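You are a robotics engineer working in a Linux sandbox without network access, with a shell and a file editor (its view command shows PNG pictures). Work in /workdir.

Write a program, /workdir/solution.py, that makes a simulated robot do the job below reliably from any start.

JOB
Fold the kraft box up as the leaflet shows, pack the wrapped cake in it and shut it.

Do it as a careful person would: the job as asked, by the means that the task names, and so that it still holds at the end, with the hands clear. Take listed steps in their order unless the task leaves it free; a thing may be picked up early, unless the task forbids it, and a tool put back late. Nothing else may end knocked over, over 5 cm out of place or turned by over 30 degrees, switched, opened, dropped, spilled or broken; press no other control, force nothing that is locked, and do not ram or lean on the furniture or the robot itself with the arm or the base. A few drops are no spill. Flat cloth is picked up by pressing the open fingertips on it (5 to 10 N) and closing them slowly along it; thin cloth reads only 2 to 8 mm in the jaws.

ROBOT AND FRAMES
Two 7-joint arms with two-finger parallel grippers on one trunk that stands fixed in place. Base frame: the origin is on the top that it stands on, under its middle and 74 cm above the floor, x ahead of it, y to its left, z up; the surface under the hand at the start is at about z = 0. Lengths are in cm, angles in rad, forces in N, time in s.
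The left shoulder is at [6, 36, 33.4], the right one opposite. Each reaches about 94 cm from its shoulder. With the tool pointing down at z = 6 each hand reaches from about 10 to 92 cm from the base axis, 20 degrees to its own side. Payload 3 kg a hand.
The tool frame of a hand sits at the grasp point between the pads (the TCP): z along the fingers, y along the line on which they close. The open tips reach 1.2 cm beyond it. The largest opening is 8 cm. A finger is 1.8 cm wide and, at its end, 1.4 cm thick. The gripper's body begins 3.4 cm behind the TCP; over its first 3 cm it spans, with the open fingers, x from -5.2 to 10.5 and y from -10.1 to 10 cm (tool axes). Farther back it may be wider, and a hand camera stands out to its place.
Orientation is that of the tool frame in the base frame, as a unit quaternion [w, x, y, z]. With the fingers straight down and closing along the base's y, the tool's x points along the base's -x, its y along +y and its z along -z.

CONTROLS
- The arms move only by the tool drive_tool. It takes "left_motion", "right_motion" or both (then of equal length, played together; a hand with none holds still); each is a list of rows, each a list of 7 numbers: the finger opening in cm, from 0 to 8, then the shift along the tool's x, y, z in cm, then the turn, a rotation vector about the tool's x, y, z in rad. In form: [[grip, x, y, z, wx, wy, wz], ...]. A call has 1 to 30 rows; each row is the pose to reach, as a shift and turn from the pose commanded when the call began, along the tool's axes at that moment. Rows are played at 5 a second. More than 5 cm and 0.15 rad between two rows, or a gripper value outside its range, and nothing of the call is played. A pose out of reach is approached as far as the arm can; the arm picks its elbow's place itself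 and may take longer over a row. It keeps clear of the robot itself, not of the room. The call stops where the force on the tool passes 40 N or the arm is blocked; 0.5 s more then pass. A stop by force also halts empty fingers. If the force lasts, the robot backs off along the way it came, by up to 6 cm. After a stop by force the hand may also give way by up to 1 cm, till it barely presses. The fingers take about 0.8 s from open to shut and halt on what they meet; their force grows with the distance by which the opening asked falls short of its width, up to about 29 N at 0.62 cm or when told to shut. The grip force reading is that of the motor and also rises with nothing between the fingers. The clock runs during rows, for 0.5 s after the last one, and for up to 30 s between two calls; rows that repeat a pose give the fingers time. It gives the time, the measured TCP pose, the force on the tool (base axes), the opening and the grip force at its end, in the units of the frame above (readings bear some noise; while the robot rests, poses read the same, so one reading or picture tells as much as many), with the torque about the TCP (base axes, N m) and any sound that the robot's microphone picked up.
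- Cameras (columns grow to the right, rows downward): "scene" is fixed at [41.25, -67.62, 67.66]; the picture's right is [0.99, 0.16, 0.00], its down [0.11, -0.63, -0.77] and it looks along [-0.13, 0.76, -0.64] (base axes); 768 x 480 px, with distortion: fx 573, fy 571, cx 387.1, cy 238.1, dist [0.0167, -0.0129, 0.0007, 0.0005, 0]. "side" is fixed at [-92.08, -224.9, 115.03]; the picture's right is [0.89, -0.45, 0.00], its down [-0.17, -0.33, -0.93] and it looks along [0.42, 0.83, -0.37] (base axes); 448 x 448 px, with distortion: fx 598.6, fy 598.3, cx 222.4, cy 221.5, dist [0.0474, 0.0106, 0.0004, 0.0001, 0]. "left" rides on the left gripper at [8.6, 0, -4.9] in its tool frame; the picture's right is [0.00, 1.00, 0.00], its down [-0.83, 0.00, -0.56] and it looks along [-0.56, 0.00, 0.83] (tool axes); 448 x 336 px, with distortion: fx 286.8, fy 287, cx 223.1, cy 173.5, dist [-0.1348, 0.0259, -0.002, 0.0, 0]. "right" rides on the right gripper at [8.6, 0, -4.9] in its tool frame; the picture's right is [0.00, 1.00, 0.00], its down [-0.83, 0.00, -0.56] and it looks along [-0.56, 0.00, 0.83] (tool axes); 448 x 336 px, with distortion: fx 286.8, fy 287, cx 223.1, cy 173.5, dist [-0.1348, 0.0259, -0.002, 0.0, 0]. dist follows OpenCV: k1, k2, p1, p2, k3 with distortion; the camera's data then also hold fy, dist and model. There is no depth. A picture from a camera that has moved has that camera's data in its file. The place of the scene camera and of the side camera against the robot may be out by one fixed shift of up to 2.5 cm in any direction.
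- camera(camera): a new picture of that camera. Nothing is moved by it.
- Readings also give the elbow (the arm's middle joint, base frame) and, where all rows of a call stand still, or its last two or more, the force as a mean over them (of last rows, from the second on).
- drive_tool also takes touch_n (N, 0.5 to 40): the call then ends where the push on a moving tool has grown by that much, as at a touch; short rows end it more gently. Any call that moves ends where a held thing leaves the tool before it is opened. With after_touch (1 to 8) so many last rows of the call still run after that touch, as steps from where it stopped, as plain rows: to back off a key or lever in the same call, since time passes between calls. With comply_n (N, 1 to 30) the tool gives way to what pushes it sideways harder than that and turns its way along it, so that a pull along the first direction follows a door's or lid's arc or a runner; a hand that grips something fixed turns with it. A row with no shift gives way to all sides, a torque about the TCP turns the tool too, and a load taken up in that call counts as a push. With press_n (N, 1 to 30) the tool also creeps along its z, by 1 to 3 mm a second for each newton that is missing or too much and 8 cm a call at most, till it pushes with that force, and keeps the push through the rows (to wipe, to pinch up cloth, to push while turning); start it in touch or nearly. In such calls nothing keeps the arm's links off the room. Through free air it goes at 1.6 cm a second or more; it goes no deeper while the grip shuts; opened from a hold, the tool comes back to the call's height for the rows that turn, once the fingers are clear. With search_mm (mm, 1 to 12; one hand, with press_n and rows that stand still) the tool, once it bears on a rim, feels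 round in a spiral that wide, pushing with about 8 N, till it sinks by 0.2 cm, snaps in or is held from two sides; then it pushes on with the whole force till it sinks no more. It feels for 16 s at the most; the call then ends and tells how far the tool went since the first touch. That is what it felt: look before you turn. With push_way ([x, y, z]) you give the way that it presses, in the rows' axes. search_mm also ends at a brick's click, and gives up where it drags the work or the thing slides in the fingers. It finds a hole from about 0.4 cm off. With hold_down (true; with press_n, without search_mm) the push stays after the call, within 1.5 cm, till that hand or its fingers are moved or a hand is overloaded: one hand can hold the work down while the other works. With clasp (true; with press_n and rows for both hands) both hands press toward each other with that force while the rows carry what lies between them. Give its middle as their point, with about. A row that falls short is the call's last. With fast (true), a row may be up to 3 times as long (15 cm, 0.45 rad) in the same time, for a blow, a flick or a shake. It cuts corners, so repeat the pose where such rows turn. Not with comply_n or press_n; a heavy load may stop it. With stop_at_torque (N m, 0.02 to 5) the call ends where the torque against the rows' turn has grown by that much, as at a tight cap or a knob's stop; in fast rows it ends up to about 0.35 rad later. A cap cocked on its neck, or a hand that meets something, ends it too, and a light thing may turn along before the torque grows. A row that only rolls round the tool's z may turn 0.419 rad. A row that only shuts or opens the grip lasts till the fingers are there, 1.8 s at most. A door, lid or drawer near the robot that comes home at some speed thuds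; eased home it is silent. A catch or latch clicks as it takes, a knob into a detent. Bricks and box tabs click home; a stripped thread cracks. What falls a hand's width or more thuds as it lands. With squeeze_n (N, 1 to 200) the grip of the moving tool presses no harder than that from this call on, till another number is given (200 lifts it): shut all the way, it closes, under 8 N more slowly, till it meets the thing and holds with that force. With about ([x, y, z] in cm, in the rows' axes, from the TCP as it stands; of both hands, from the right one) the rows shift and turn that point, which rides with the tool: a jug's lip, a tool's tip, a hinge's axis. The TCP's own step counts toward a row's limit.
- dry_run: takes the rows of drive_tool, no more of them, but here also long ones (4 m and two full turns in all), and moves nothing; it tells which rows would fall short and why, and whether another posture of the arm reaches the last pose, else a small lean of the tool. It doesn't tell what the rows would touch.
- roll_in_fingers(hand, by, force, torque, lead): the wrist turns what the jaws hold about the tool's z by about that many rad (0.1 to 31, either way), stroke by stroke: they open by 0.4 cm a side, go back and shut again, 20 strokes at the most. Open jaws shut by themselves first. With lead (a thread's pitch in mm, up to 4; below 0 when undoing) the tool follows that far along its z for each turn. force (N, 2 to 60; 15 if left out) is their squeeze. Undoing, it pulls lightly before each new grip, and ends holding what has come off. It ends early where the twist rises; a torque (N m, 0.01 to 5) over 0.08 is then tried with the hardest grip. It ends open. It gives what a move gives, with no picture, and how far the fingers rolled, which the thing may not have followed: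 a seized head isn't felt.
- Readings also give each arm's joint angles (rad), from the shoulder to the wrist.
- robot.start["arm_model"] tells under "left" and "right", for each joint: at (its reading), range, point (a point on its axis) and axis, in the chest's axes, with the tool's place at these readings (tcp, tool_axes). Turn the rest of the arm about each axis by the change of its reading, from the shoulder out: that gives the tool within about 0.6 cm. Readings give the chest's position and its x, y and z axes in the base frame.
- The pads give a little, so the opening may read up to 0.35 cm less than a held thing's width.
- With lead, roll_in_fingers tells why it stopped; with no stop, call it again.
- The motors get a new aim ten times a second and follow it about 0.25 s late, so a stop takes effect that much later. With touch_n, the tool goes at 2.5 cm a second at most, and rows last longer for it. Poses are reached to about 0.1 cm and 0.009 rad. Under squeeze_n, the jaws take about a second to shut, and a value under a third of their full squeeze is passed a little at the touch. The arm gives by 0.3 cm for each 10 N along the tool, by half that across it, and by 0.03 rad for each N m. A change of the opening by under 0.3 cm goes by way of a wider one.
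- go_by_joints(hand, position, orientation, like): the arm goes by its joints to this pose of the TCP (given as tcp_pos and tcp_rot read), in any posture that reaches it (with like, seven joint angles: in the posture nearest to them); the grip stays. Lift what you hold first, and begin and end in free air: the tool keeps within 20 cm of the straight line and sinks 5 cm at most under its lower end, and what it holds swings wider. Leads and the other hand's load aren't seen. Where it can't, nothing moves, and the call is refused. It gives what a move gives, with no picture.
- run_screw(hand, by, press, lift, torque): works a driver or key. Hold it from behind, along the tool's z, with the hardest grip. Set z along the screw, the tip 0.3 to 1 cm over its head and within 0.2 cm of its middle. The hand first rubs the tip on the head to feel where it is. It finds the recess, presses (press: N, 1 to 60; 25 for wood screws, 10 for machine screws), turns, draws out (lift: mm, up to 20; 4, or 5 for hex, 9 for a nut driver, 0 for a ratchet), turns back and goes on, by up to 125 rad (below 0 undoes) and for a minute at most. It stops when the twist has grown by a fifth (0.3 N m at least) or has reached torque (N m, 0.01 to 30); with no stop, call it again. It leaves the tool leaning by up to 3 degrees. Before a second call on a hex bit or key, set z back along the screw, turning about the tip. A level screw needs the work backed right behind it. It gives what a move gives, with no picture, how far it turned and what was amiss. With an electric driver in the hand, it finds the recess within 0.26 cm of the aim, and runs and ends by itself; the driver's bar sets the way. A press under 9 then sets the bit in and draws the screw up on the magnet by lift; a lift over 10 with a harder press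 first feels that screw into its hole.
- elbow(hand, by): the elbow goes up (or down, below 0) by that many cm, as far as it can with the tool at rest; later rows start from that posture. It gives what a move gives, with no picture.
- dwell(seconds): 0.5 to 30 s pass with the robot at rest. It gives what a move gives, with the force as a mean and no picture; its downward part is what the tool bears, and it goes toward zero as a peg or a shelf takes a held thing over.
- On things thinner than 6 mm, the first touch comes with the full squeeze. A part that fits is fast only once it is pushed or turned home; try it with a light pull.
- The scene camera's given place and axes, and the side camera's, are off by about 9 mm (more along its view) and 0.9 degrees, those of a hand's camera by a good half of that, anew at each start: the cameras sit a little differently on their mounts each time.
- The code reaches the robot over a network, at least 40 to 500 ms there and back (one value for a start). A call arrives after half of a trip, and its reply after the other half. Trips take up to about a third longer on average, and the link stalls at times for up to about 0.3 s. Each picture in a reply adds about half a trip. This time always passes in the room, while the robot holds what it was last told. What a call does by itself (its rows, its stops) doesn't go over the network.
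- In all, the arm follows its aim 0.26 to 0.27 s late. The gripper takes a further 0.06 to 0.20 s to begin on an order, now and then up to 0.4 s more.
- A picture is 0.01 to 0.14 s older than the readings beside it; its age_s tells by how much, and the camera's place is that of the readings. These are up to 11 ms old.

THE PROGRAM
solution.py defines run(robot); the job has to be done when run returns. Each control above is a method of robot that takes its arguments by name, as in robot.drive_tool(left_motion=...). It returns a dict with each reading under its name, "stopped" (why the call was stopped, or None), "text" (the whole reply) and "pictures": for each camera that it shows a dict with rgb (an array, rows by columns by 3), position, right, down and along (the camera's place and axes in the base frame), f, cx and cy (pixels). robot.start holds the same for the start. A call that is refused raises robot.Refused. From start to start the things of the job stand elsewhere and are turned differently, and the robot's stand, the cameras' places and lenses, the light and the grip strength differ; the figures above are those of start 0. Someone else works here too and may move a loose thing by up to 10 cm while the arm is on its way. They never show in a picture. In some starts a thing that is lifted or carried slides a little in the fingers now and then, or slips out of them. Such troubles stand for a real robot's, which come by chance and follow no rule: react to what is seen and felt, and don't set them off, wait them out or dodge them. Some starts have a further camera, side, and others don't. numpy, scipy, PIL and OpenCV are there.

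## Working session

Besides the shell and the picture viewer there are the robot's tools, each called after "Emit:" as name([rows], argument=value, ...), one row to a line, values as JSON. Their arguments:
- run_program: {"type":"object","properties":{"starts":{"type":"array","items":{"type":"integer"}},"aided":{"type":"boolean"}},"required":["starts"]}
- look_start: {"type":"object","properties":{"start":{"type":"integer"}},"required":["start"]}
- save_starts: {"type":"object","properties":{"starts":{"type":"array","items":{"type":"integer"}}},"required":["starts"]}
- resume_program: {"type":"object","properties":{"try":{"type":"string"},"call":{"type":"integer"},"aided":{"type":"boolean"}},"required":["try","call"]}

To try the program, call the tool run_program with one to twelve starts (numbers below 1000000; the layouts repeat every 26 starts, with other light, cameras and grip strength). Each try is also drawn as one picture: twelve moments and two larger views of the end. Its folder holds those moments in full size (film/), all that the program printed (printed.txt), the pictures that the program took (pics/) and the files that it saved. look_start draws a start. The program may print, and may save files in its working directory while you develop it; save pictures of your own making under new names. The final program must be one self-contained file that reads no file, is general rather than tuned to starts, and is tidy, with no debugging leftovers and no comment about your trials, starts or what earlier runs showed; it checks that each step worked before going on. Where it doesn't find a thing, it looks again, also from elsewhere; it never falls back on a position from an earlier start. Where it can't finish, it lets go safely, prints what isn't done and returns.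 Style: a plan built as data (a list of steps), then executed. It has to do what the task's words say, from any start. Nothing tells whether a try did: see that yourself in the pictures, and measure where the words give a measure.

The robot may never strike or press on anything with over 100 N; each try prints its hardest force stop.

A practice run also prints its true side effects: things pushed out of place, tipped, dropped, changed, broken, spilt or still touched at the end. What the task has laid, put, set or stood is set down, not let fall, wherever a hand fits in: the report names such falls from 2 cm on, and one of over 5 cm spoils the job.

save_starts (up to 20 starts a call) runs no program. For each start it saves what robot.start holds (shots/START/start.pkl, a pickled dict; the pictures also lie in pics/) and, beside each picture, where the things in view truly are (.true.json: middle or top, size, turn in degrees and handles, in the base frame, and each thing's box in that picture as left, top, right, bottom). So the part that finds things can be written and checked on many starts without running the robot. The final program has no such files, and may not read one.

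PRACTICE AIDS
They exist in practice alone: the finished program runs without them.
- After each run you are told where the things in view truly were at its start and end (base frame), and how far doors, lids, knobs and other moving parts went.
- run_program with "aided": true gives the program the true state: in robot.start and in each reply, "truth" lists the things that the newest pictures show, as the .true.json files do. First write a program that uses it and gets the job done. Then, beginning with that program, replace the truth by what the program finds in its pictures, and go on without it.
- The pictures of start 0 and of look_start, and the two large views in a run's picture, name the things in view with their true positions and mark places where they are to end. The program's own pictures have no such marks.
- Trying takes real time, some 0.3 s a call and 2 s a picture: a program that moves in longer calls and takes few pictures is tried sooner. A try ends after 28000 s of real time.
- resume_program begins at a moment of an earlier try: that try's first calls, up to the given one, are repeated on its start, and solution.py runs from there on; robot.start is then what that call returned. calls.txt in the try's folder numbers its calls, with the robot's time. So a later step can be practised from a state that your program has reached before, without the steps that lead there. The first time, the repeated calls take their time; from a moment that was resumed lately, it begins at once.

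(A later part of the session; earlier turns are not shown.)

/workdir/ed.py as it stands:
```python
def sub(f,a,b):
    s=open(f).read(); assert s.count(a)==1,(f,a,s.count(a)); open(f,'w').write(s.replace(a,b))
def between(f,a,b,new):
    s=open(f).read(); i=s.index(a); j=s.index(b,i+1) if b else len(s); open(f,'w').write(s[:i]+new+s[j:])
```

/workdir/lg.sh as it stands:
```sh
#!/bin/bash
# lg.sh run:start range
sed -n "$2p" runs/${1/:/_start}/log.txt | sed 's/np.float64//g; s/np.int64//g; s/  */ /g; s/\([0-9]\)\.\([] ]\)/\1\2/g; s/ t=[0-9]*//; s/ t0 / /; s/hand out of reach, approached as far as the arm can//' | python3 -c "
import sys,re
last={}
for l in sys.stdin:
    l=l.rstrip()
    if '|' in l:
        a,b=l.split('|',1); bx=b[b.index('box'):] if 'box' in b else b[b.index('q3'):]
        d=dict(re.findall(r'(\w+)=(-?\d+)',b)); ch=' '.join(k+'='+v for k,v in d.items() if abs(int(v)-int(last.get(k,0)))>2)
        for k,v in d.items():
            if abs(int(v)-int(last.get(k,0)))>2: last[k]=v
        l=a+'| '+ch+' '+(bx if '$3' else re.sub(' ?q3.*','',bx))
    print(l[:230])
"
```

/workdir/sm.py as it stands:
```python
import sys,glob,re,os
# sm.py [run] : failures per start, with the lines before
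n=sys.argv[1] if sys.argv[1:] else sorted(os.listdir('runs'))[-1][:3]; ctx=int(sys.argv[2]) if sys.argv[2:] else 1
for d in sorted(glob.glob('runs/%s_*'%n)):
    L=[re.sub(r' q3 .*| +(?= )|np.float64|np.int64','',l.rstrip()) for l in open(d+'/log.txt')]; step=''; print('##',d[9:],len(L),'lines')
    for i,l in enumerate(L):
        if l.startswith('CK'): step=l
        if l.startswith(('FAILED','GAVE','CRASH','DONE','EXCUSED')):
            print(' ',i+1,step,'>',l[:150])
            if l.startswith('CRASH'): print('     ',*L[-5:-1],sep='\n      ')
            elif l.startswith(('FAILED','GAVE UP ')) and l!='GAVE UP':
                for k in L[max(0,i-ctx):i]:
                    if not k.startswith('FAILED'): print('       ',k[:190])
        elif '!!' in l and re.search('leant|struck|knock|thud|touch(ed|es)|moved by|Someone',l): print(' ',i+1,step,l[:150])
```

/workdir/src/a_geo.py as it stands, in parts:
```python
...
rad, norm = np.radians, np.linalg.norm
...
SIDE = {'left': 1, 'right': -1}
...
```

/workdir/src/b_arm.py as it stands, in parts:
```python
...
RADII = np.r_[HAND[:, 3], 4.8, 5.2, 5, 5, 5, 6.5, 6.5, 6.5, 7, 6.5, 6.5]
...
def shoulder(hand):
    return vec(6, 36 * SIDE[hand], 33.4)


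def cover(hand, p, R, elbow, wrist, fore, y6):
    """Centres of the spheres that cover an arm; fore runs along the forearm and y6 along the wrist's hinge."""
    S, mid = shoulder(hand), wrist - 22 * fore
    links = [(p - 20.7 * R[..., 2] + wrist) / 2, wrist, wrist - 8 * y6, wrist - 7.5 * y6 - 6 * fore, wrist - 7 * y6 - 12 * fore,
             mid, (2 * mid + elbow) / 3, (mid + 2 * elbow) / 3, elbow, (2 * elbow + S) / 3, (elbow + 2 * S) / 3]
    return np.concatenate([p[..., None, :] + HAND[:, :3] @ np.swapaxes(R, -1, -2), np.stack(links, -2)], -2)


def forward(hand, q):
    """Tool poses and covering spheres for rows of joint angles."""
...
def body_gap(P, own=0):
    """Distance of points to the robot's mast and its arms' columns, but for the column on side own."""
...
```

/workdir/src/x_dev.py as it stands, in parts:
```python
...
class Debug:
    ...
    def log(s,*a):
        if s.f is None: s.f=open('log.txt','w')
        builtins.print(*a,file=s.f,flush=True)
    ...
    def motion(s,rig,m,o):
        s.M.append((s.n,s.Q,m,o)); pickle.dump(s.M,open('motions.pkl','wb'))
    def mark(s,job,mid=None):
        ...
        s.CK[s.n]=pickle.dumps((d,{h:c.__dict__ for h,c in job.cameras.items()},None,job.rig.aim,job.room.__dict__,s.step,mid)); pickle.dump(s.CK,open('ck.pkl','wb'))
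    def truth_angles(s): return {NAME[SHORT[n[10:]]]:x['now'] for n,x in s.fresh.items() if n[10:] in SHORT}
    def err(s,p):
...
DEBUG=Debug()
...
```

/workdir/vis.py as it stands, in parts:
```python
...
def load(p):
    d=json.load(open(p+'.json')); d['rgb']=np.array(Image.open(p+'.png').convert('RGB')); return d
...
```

View /tmp/a.png

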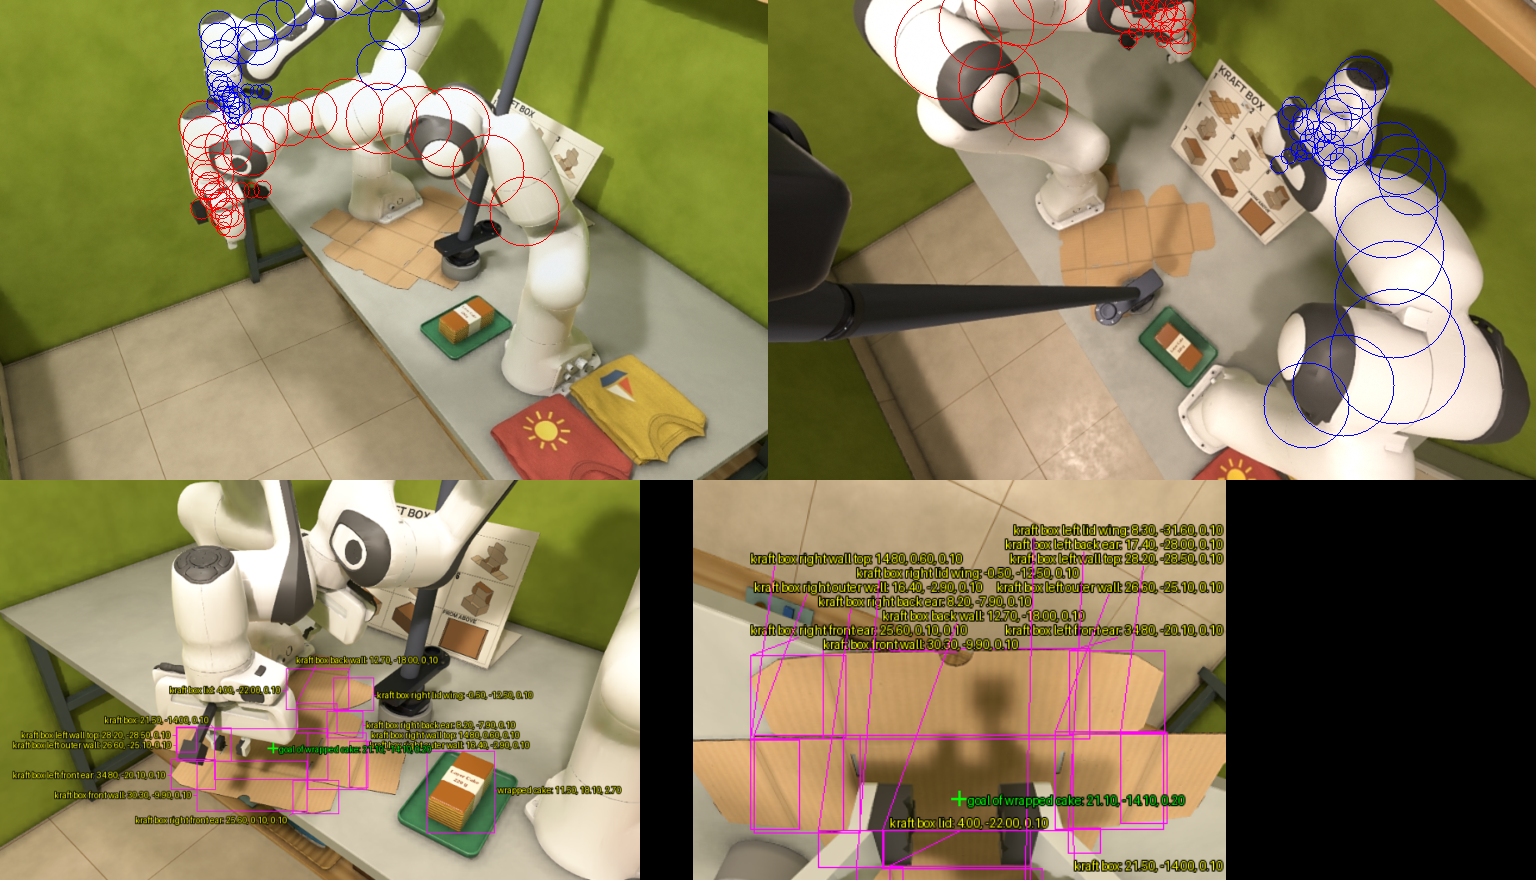

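```bash
cd /workdir && python3 - <<'E'
from ed import *
f='src/b_arm.py'
sub(f,"    S, mid = shoulder(hand), wrist - 22 * fore\n    links = [(p - 20.7 * R[..., 2] + wrist) / 2, wrist, wrist - 8 * y6, wrist - 7.5 * y6 - 6 * fore, wrist - 7 * y6 - 12 * fore,",
"    S, mid, bulge = shoulder(hand), wrist - 22 * fore, -SIDE[hand] * y6\n    links = [(p - 20.7 * R[..., 2] + wrist) / 2, wrist, *(wrist + (8 - k / 12) * bulge - k * fore for k in (0, 6, 12)),")
f='src/x_dev.py'
sub(f,"        s.M.append((s.n,s.Q,m,o))","""        if rig.last['stopped'] and 'touch' not in rig.last['stopped'] or 'out of reach' in rig.last['text']: s.log('   ??',s.gaps(s.Q[-1]))
        s.M.append((s.n,s.Q,m,o))""")
sub(f,"    def truth_angles(s)","""    def gaps(s,q):
        A={h:forward(h,np.array(q[h])[None])[2][0] for h in SIDE}
        d=norm(A['left'][:,None]-A['right'],axis=-1)-RADII[:,None]-RADII; i,j=np.unravel_index(d.argmin(),d.shape); out='arms %.1f %d/%d'%(d.min(),i,j)
        for h in SIDE:
            g=(body_gap(A[h],SIDE[h])-RADII)[:-2]; out+=' | %s body %.1f #%d at %s q %s'%(h[0],g.min(),g.argmin(),A[h][g.argmin()].round(),np.round(q[h],2))
        return out
    def truth_angles(s)""")
E
cat > v6.py <<'E'
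from vb import *
import re
for d in sorted(glob.glob('runs/%s_*'%sys.argv[1])):
    M=pickle.load(open(d+'/motions.pkl','rb')); L=open(d+'/log.txt').read().split('\n')
    for i,l in enumerate(L):
        if l.startswith('FAILED a hand') :
            prev=[int(m[1]) for k in L[:i] if (m:=re.match(r' *(\d+) \w',k) or re.match(r'CK (\d+)',k))][-1]
            for n,Q,m,o in [x for x in M if prev<x[0]<=prev+6][:2]: print(d[9:],L[i-1][60:100],n,list(m),DEBUG.gaps(Q[-1]))
E
python3 v6.py 062 | cut -c1-290 | sed 's/  */ /g'
```

```text
start28 ssed its limit at 56 N (the readings are 68 ['right_motion'] arms 1.2 19/22 | l body 1.7 #22 at [ 7. -5. 20.] q [ 1.54 0.57 -0.17 2.29 -0.25 0.2 1.19] | r body 14.3 #23 at [ 24. -13. 33.] q [ 0.22 0.24 0.46 2.68 -0.42 0.27 -2.49]
start28 ssed its limit at 56 N (the readings are 69 ['left_motion'] arms 1.1 19/22 | l body 1.8 #22 at [ 7. -5. 20.] q [ 1.54 0.57 -0.18 2.28 -0.25 0.19 1.19] | r body 14.4 #23 at [ 23. -13. 33.] q [ 0.22 0.24 0.46 2.68 -0.42 0.27 -2.49]
start31 an: row 16 (row 16: the arm would meet t 325 ['left_motion'] arms 0.9 2/22 | l body 20.0 #28 at [-7. 30. 63.] q [-0.07 -0.63 0.66 2.5 0.6 1.34 0.55] | r body 23.2 #15 at [ 34. -16. 22.] q [ 0.73 0.21 -0.12 2.37 0.36 1.09 -0.46]
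start31 an: row 16 (row 16: the arm would meet t 326 ['right_motion'] arms 2.3 2/23 | l body 20.0 #28 at [-7. 30. 63.] q [-0.07 -0.63 0.66 2.5 0.6 1.34 0.55] | r body 23.5 #15 at [ 36. -17. 20.] q [ 0.68 0.27 -0.12 2.34 0.44 1.13 -0.58]
start31 an: row 16 (row 16: the arm would meet t 339 ['left_motion'] arms 0.8 2/22 | l body 20.0 #28 at [-7. 30. 63.] q [-0.05 -0.64 0.67 2.51 0.62 1.35 0.57] | r body 23.4 #15 at [ 34. -16. 22.] q [ 0.44 0.22 0.16 2.36 0.3 1.08 -0.4 ]
start31 an: row 16 (row 16: the arm would meet t 340 ['right_motion'] arms 2.7 2/23 | l body 20.0 #28 at [-7. 30. 63.] q [-0.05 -0.64 0.67 2.51 0.62 1.35 0.57] | r body 23.5 #15 at [ 35. -17. 21.] q [ 0.4 0.26 0.16 2.34 0.37 1.11 -0.52]
start31 an: row 16 (row 16: the arm would meet t 355 ['left_motion'] arms 0.7 2/22 | l body 20.0 #28 at [-7. 30. 63.] q [-0.05 -0.64 0.67 2.51 0.61 1.35 0.57] | r body 23.3 #15 at [ 34. -16. 22.] q [ 0.44 0.22 0.18 2.37 0.3 1.08 -0.4 ]
start40 can: row 1 (row 1: the arm is stretched; 48 ['right_motion'] arms 13.3 2/19 | l body 16.1 #28 at [-12. 28. 60.] q [-0.44 -0.89 0. 2.75 0. 1.28 -0.44] | r body 0.6 #22 at [18. 20. 30.] q [ 1.13 0.65 0.12 1.86 0.29 0.5 -2.75]
start40 can: row 1 (row 1: the arm is stretched; 50 ['right_motion'] arms 14.9 30/23 | l body 16.1 #28 at [-12. 28. 60.] q [-0.44 -0.89 0. 2.75 0. 1.28 -0.44] | r body 0.9 #22 at [17. 22. 24.] q [ 1.14 0.8 0.13 1.77 0.27 0.43 -2.73]
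start40 an: row 14 (row 14: the arm would meet t 332 ['left_motion'] arms 0.7 2/22 | l body 20.2 #28 at [-6. 30. 63.] q [-0.09 -0.62 0.65 2.5 0.58 1.38 0.56] | r body 25.0 #23 at [35. -6. 41.] q [ 0.83 0.2 -0.18 2.41 0.59 0.76 -0.81]
start40 an: row 14 (row 14: the arm would meet t 333 ['right_motion'] arms 2.1 2/23 | l body 20.2 #28 at [-6. 30. 63.] q [-0.09 -0.62 0.65 2.5 0.58 1.38 0.56] | r body 26.5 #24 at [36. -8. 45.] q [ 0.82 0.26 -0.22 2.36 0.7 0.86 -0.92]
start40 an: row 13 (row 13: the arm would meet t 349 ['left_motion'] arms 0.9 2/22 | l body 18.3 #28 at [-9. 29. 62.] q [-0.1 -0.7 0.71 2.55 0.72 1.34 0.87] | r body 25.0 #23 at [35. -7. 41.] q [ 0.24 0.21 0.4 2.43 0.44 0.7 -0.7 ]
start40 an: row 13 (row 13: the arm would meet t 350 ['right_motion'] arms 2.1 2/22 | l body 18.4 #28 at [-9. 29. 62.] q [-0.1 -0.7 0.71 2.54 0.71 1.35 0.87] | r body 26.6 #24 at [ 36. -11. 46.] q [ 0.19 0.26 0.4 2.38 0.51 0.77 -0.79]
start40 an: row 16 (row 16: the arm would meet t 366 ['left_motion'] arms 0.7 2/22 | l body 19.3 #27 at [-3. 27. 63.] q [-0.02 -0.65 0.73 2.5 0.66 1.38 0.68] | r body 17.4 #15 at [ 29. -19. 18.] q [ 0.23 0. 0.44 2.7 0.7 0.6 -0.75]
start45 an: row 2 (row 2: the arm would meet the 94 ['left_motion'] arms 21.9 24/30 | l body -0.8 #22 at [ 4. -5. 22.] q [ 0.86 0.61 0.59 2.54 0.72 -0.56 0.91] | r body 16.2 #28 at [-12. -28. 60.] q [-0.43 -0.89 0. 2.75 0. 1.28 -0.43]
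start45 an: row 2 (row 2: the arm would meet the 95 ['left_motion'] arms 23.0 23/30 | l body -0.8 #22 at [ 3. -2. 27.] q [ 0.76 0.4 0.74 2.68 0.81 -0.48 0.9 ] | r body 16.2 #28 at [-12. -28. 60.] q [-0.43 -0.89 0. 2.75 0. 1.28 -0.43]
start45 ssed its limit at 46 N (the readings are 279 ['left_motion'] arms 11.9 3/10 | l body 3.4 #22 at [ 23. -20. 30.] q [ 1.18 0.64 -0.02 1.86 0.49 0.62 -0.15] | r body 10.9 #10 at [ 28. -44. 24.] q [-0.4 -0.38 -0.19 2.96 0.62 0.78 -1.72]
start45 ssed its limit at 46 N (the readings are 280 ['left_motion'] arms 11.6 2/10 | l body 5.4 #22 at [ 24. -19. 37.] q [ 1.16 0.51 -0.04 1.89 0.44 0.74 -0.12] | r body 10.8 #10 at [ 28. -44. 24.] q [-0.4 -0.38 -0.19 2.96 0.63 0.78 -1.73]
```

```bash
cd /workdir; ls; wc -l src/*.py
```

```text
chain.py
chain_all.txt
ck_174.pkl
diag.py
e1.py
e2.py
e3.py
e4.py
e5.py
e6.py
ed.py
f1.txt
f2.txt
feas.py
feas1.py
feas2.py
geo.py
kin.py
last.sh
lay.pkl
lay.py
lg.sh
lib0.py
lib1.py
log.txt
mk.py
mk2.py
motions.pkl
pics
pl.py
q1.py
q10.py
q2.py
q3.py
q4.py
q5.py
q6.py
q7.py
q8.py
q9.py
runs
shots
show.sh
sm.py
solution.py
src
src_old10
src_old8
src_old9
start0
summ.py
t1.py
t2.py
t3.py
t_a.py
t_b.py
t_c.py
t_d.py
t_s.py
v1.py
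v2.py
v3.py
v4.py
v5.py
v6.py
vb.py
vis.py
vw.py
  151 src/a_geo.py
  111 src/b_arm.py
  320 src/c_ops.py
  224 src/d_plan.py
   94 src/e_rig.py
  272 src/f_see.py
  455 src/g_run.py
   76 src/x_dev.py
 1703 total
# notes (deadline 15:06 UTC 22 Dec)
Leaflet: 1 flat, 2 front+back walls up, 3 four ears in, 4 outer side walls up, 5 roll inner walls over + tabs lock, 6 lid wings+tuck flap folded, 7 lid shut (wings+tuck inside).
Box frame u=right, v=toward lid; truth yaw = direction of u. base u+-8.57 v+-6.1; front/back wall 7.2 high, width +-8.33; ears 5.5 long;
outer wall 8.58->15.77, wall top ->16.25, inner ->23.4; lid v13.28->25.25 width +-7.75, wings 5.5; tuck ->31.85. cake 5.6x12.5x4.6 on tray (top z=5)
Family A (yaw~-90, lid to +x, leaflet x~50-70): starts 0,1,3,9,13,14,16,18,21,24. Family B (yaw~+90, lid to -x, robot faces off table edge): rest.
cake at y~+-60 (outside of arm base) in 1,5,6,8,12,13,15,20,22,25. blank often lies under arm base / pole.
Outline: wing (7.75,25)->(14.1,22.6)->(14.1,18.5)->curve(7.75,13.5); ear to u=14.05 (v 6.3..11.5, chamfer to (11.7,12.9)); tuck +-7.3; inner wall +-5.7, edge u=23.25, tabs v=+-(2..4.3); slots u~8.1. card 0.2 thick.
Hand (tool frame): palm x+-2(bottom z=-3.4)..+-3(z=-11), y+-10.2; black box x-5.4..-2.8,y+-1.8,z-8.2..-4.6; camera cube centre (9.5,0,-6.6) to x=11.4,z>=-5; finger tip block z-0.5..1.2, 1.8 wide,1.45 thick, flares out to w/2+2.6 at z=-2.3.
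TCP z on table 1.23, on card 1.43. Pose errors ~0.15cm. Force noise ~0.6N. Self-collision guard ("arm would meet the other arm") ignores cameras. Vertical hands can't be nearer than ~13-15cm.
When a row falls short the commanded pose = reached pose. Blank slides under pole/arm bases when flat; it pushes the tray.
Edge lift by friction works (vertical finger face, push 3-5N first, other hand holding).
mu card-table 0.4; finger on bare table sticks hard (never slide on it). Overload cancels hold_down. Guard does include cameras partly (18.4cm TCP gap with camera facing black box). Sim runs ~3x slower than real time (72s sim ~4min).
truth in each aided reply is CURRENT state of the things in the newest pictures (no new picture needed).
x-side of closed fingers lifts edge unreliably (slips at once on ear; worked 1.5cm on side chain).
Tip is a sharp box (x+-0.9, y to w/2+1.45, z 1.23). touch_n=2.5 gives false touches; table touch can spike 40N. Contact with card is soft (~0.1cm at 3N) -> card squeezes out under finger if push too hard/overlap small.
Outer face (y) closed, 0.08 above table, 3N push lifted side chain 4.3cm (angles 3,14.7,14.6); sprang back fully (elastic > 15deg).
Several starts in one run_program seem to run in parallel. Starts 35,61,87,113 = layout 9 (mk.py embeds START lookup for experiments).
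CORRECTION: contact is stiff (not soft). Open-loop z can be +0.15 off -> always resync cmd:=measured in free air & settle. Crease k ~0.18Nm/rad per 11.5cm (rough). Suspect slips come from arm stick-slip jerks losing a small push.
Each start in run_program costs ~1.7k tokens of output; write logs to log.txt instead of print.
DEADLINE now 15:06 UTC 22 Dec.
WORKS: edge lift, closed fingers x-face vertical, TCP z 1.27-1.31 (settled on measured), over-push 0.35cm (~7N), arc about hinge -> wing carried to 68deg on its end face.
Crease: 68.5->32.2 rest; 89.2->43.3; 29.7->10; i.e. rest ~0.536*(peak-8.4); no recovery with time. Chain (side flap) lift works w/ outer face over-push .25, lost at ~53deg total when radius too large. Wing pinch across width fails.
```

```bash
cd /workdir; cat src/a_geo.py src/b_arm.py
```

```text
import re
from functools import partial
from itertools import groupby, product

import cv2
import numpy as np
from scipy import ndimage, optimize, sparse
from scipy.linalg import block_diag
from scipy.sparse.csgraph import dijkstra
from scipy.spatial import cKDTree
from scipy.spatial.transform import Rotation

rad, norm = np.radians, np.linalg.norm
EU, EV, UP = np.eye(3)
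SIDE = {'left': 1, 'right': -1}
OTHER = {'left': 'right', 'right': 'left'}


class Failed(Exception):
    """A step did not do what it should."""


# ---------------------------------------------------------------- geometry

def vec(*x):
    return np.array(x, float)


def unit(v):
    return v / np.maximum(norm(v, axis=-1, keepdims=True), 1e-9)


def dot(a, b):
    return (a * b).sum(-1, keepdims=True)


def cos(degrees):
    return np.cos(rad(degrees))


def sin(degrees):
    return np.sin(rad(degrees))


def wrap(angle):
    return (angle + np.pi) % (2 * np.pi) - np.pi


def turn(rotvec):
    return Rotation.from_rotvec(rotvec).as_matrix()


def rotvec(R):
    return Rotation.from_matrix(R).as_rotvec()


def yawed(yaw):
    c, s, o = np.cos(yaw), np.sin(yaw), np.zeros_like(yaw)
    return np.stack([c, -s, o, s, c, o, o, o, o + 1], -1).reshape(np.shape(yaw) + (3, 3))


def tool(z, x):
    """Tool axes with the fingers along z and the camera on the side of x."""
    z = unit(np.asarray(z, float))
    x = unit(x - z * (x @ z))
    return np.c_[x, np.cross(z, x), z]


def placed(place, points):
    """Points of a thing that stands at place (x, y, yaw), in the base frame; place may be an array."""
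    return points @ np.swapaxes(yawed(place[..., 2]), -1, -2) + (place * [1, 1, 0])[..., None, :]


def posed(place, p, R):
    """A tool pose given in the frame of a thing at place, in the base frame."""
    Z = yawed(place[..., 2])
    return Z @ p + place * [1, 1, 0], Z @ R


def around(corners, step):
    """Points along a closed outline, at most step apart."""
    corners = np.asarray(corners, float)
    return np.concatenate([np.linspace(a, b, int(np.ceil(norm(b - a) / step)), endpoint=False)
                           for a, b in zip(corners, np.roll(corners, -1, 0))])


def rect(u0, u1, v0, v1):
    return [(u0, v0), (u1, v0), (u1, v1), (u0, v1)]


# ---------------------------------------------------------------- the card
# Box frame: the middle of the base, u to the right, v toward the lid, z up.

CARD = 0.2
HALF_U, HALF_V, WALL = 8.58, 6.1, 7.18
EAR_U, TOP, INNER = 8.33, 0.48, 7.0
LID_V, LID, WING_U, WING, TUCK = HALF_V + WALL, 11.97, 7.75, 6.35, 6.6
TRAY, CAKE, LEAFLET = vec(13, 19, 1.2), vec(5.6, 12.5, 4.6), vec(42, 19.3, 26.5)
CAKE_GRIP, TRAY_FLOOR = 4.15, 0.4


def cut_panels():
    """Each panel of the flat blank: its parent, a point on its crease, its way out, its outline."""
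    tuck_v, top_u = LID_V + LID, HALF_U + WALL
    tuck = [(7.35, 0), (7.35, 4.9), (6.8, 6.15), (5.5, TUCK + 0.1)]
    panels = {
        'base': (None, None, None, rect(-HALF_U, HALF_U, -HALF_V, HALF_V)),
        'front': ('base', -HALF_V * EV, -EV, rect(-EAR_U, EAR_U, -LID_V, -HALF_V)),
        'back': ('base', HALF_V * EV, EV, rect(-EAR_U, EAR_U, HALF_V, LID_V)),
        'lid': ('back', LID_V * EV, EV, rect(-WING_U, WING_U, LID_V, tuck_v)),
        'tuck': ('lid', tuck_v * EV, EV, [(s * u, tuck_v + v) for s in (1, -1) for u, v in tuck[::s]])}
    ear = [(EAR_U, 6.3), (14, 6.3), (14, 11.5), (11.7, 12.9), (EAR_U, 13.1)]
    wing = [(WING_U, 13.5), (10, 14.1), (12, 15.6), (14.15, 18.4), (14.15, 22.5), (WING_U, 24.9)]
    inner = [(top_u + TOP + u, v) for u, v in ((0, -5.9), (INNER, -5.55), (INNER, 5.55), (0, 5.9))]
    for s in (1, -1):
        for name, parent, crease, outline in (
                ('front ear', 'front', EAR_U, [(u, -v) for u, v in ear]),
                ('back ear', 'back', EAR_U, ear),
                ('wing', 'lid', WING_U, wing),
                ('outer', 'base', HALF_U, rect(HALF_U, top_u, -HALF_V, HALF_V)),
                ('top', ('outer', s), top_u, rect(top_u, top_u + TOP, -HALF_V, HALF_V)),
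                ('inner', ('top', s), top_u + TOP, inner)):
            panels[name, s] = (parent, s * crease * EU, s * EU, [(s * u, v) for u, v in outline])
    return panels


PANELS = cut_panels()


def hinged(angles):
    """Turn and shift of every panel from its flat place, for crease angles in degrees."""
    frames = {}
    for name, (parent, crease, way, _) in PANELS.items():
        R, t = np.eye(3), CARD / 2 * UP
        if parent:
            R, t = frames[parent]
            bend = turn(np.cross(way, UP) * rad(angles.get(name, 0)))
            R, t = R @ bend, t + R @ (crease - bend @ crease)
        frames[name] = R, t
    return frames


def folded(angles):
    """Corners of every panel in the box frame."""
    return {name: np.pad(PANELS[name][3], ((0, 0), (0, 1))) @ R.T + t for name, (R, t) in hinged(angles).items()}


def card_points(*states):
    """Points along the card's edges, in all of the given states of its creases."""
    points = np.concatenate([around(c, 2.5) for angles in states for c in folded(angles).values()])
    return points[np.unique(np.round(points / 2.0), axis=0, return_index=True)[1]]


# ---------------------------------------------------------------- the arms

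HAND = np.array(
    [(0, 0, 0, 1.6), (0, 0, -2.6, 2.4)]
    + [(0, y, z, 3.0) for y in (-7.4, -3.7, 0, 3.7, 7.4) for z in (-6.2, -9)]
    + [(-3.6, 0, -6.6, 2.4), (5, 0, -8, 1.9), (7.4, 0, -7.3, 1.9), (9.7, 0, -6.6, 2.1)]
    + [(0, 0, z, 4.6) for z in (-14, -18, -22, -25)])
RADII = np.r_[HAND[:, 3], 4.8, 5.2, 5, 5, 5, 6.5, 6.5, 6.5, 7, 6.5, 6.5]
SWAY = np.r_[0.5 + 0 * HAND[:, 3], 0.5, 0.5, 0.5, 0.8, 1, 1.5, 1.5, 2, 2, 1.5, 1]
LOWEST, HIGHEST = vec(-2.8, -1.65, -2.8, 0.75, -2.75, -0.5, -3.54), vec(2.8, 1.65, 2.8, 3.03, 2.75, 3, 1.97)
LEVER = vec(10, 10, 10, 30, 10, 15, 15)
LINKS = np.array([(0, 0, 0), (0, 0, 0), (0, 0, 31.6), (8.25, 0, 0), (-8.25, 0, 38.4), (0, 0, 0), (-8.8, 0, 10.7)])


def shoulder(hand):
    return vec(6, 36 * SIDE[hand], 33.4)


def cover(hand, p, R, elbow, wrist, fore, y6):
    """Centres of the spheres that cover an arm; fore runs along the forearm and y6 along the wrist's hinge."""
    S, mid, bulge = shoulder(hand), wrist - 22 * fore, -SIDE[hand] * y6
    links = [(p - 20.7 * R[..., 2] + wrist) / 2, wrist, *(wrist + (8 - k / 12) * bulge - k * fore for k in (0, 6, 12)),
             mid, (2 * mid + elbow) / 3, (mid + 2 * elbow) / 3, elbow, (2 * elbow + S) / 3, (elbow + 2 * S) / 3]
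    return np.concatenate([p[..., None, :] + HAND[:, :3] @ np.swapaxes(R, -1, -2), np.stack(links, -2)], -2)


def forward(hand, q):
    """Tool poses and covering spheres for rows of joint angles."""
    p, R, joints = shoulder(hand), np.eye(3), []
    for i, link in enumerate(LINKS):
        p = p + R @ link
        R = R @ turn(q[:, i:i + 1] * (EV if i % 2 else -SIDE[hand] * UP))
        joints.append((p, R))
    p = p + 10 * R[..., 2]
    return p, R, cover(hand, p, R, joints[3][0], joints[4][0], joints[4][1][..., 2], joints[4][1][..., 1])


def spun(v, axis, angle):
    along = dot(v, axis) * axis
    return along + np.cos(angle) * (v - along) + np.sin(angle) * np.cross(axis, v)


def spare_reach(q):
    """How far joint angles are from the ends of their ranges, roughly in cm at the tool."""
    return np.minimum((q - LOWEST) * LEVER, (HIGHEST - q) * LEVER).min(-1)


def posture(hand, p, R):
    """The elbow-up posture for tool poses: joint angles, spare reach, spheres."""
    s, S, x, z = SIDE[hand], shoulder(hand), R[..., 0], R[..., 2]
    a, b = np.hypot(31.6, 8.25), np.hypot(38.4, 8.25)
    lead_a, lead_b = np.arctan2(8.25, 31.6), np.arctan2(8.25, 38.4)
    flange = p - 20.7 * z
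    offset = ahead = unit(np.cross(z, np.cross(UP, flange - S)))
    aside = np.cross(ahead, z)
    for last in (False, False, False, True):
        wrist = flange - 8.8 * offset
        d = wrist - S
        out, D = unit(d * [1, 1, 0]), np.clip(norm(d, axis=-1, keepdims=True), 8, 71.5)
        q2 = np.arctan2(dot(d, out), d[..., 2:]) - np.arccos((a * a + D * D - b * b) / (2 * a * D)) - lead_a
        q4 = np.pi + lead_a + lead_b - np.arccos((a * a + b * b - D * D) / (2 * a * b))
        fore = out * np.sin(q2 + q4) + UP * np.cos(q2 + q4)
        if not last:
            u, v = dot(fore, ahead), dot(fore, aside)
            offset = unit(v * aside + ahead * (u + (0.3 - np.minimum(u, 0)) * np.maximum(1 - (v / 0.4) ** 2, 0)))
    line, y6 = unit(d), np.cross(offset, z)
    level = dot(fore, line) * dot(line, y6)
    u, v = dot(fore, y6) - level, dot(np.cross(line, fore), y6)
    share = -level / np.maximum(np.hypot(u, v), 1e-9)
    swing = np.arctan2(v, u) - np.copysign(np.arccos(np.clip(share, -1, 1)), v)
    fore, y4, upper, bent = (spun(w, line, swing) for w in (
        fore, np.cross(UP, out), *(out * np.sin(k) + UP * np.cos(k) for k in (q2, q2 + lead_a))))
    y2 = unit(np.cross(UP, upper + 1e-6 * out))
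    y2 = y2 * np.copysign(1, dot(y2, y4))
    q = np.concatenate([
        s * np.arctan2(y2[..., :1], y2[..., 1:2]), np.arctan2(dot(upper, np.cross(y2, UP)), upper[..., 2:]),
        -s * np.arctan2(dot(y4, np.cross(upper, y2)), dot(y4, y2)), q4,
        -s * np.arctan2(dot(y6, np.cross(fore, y4)), dot(y6, y4)), np.arctan2(dot(fore, offset), dot(fore, z)),
        wrap(-s * np.arctan2(dot(x, y6), -dot(x, offset)) + 0.785) - 0.785], -1)
    spare = np.minimum.reduce([spare_reach(q), 10 * (1 - abs(swing[..., 0])), 20 * (0.97 - abs(share[..., 0]))])
    return q, spare, cover(hand, p, R, S + a * bent, wrist, fore, y6)


def arm_gap(P, Q, radii=RADII):
    """Least gap between two arms' spheres."""
    d = (P * P).sum(-1)[..., :, None] + (Q * Q).sum(-1)[..., None, :] - 2 * P @ np.swapaxes(Q, -1, -2)
    return (np.sqrt(np.maximum(d, 0)) - radii[:, None] - radii).min((-1, -2))


def body_gap(P, own=0):
    """Distance of points to the robot's mast and its arms' columns, but for the column on side own."""
    x, y, z = P[..., 0], P[..., 1], P[..., 2]
    d = np.minimum(np.maximum(np.hypot(np.maximum(x, np.minimum(0, x + 8)), y) - 5.5, z - 11),
                   np.hypot((x + 0.4 * np.maximum(z - 8, 0)) * 0.93, y) - np.interp(z, [12, 22], [3.3, 6]))
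    for s in (1, -1):
        d = np.minimum(d, np.maximum(np.hypot(np.maximum(x - 6, np.minimum(0, x + 1)), y - 36 * s) - 9.3, z - 14))
        if s != own:
            r = np.hypot(x - 6, y - 36 * s)
            d = np.minimum(d, np.minimum(np.maximum(r - 7.5, z - 33), np.hypot(r, z - 33.4) - 14.8))
    return d


def block_gap(P, place, size, sloped=False):
    """Distance of points to a block on the table; a sloped one leans back along its y."""
    X = (P - place * [1, 1, 0]) @ yawed(place[2])
    u, v, w = abs(X[..., 0]) - size[0] / 2, abs(X[..., 1]) - size[1] / 2, X[..., 2] - size[2]
    d = np.sqrt(np.maximum(u, 0) ** 2 + np.maximum(v, 0) ** 2 + np.maximum(w, 0) ** 2)
    d = d + np.minimum(np.maximum(np.maximum(u, v), w), 0)
    return np.maximum(d, 0.46 * X[..., 2] - 0.89 * (X[..., 1] + size[1] / 2)) if sloped else d
```

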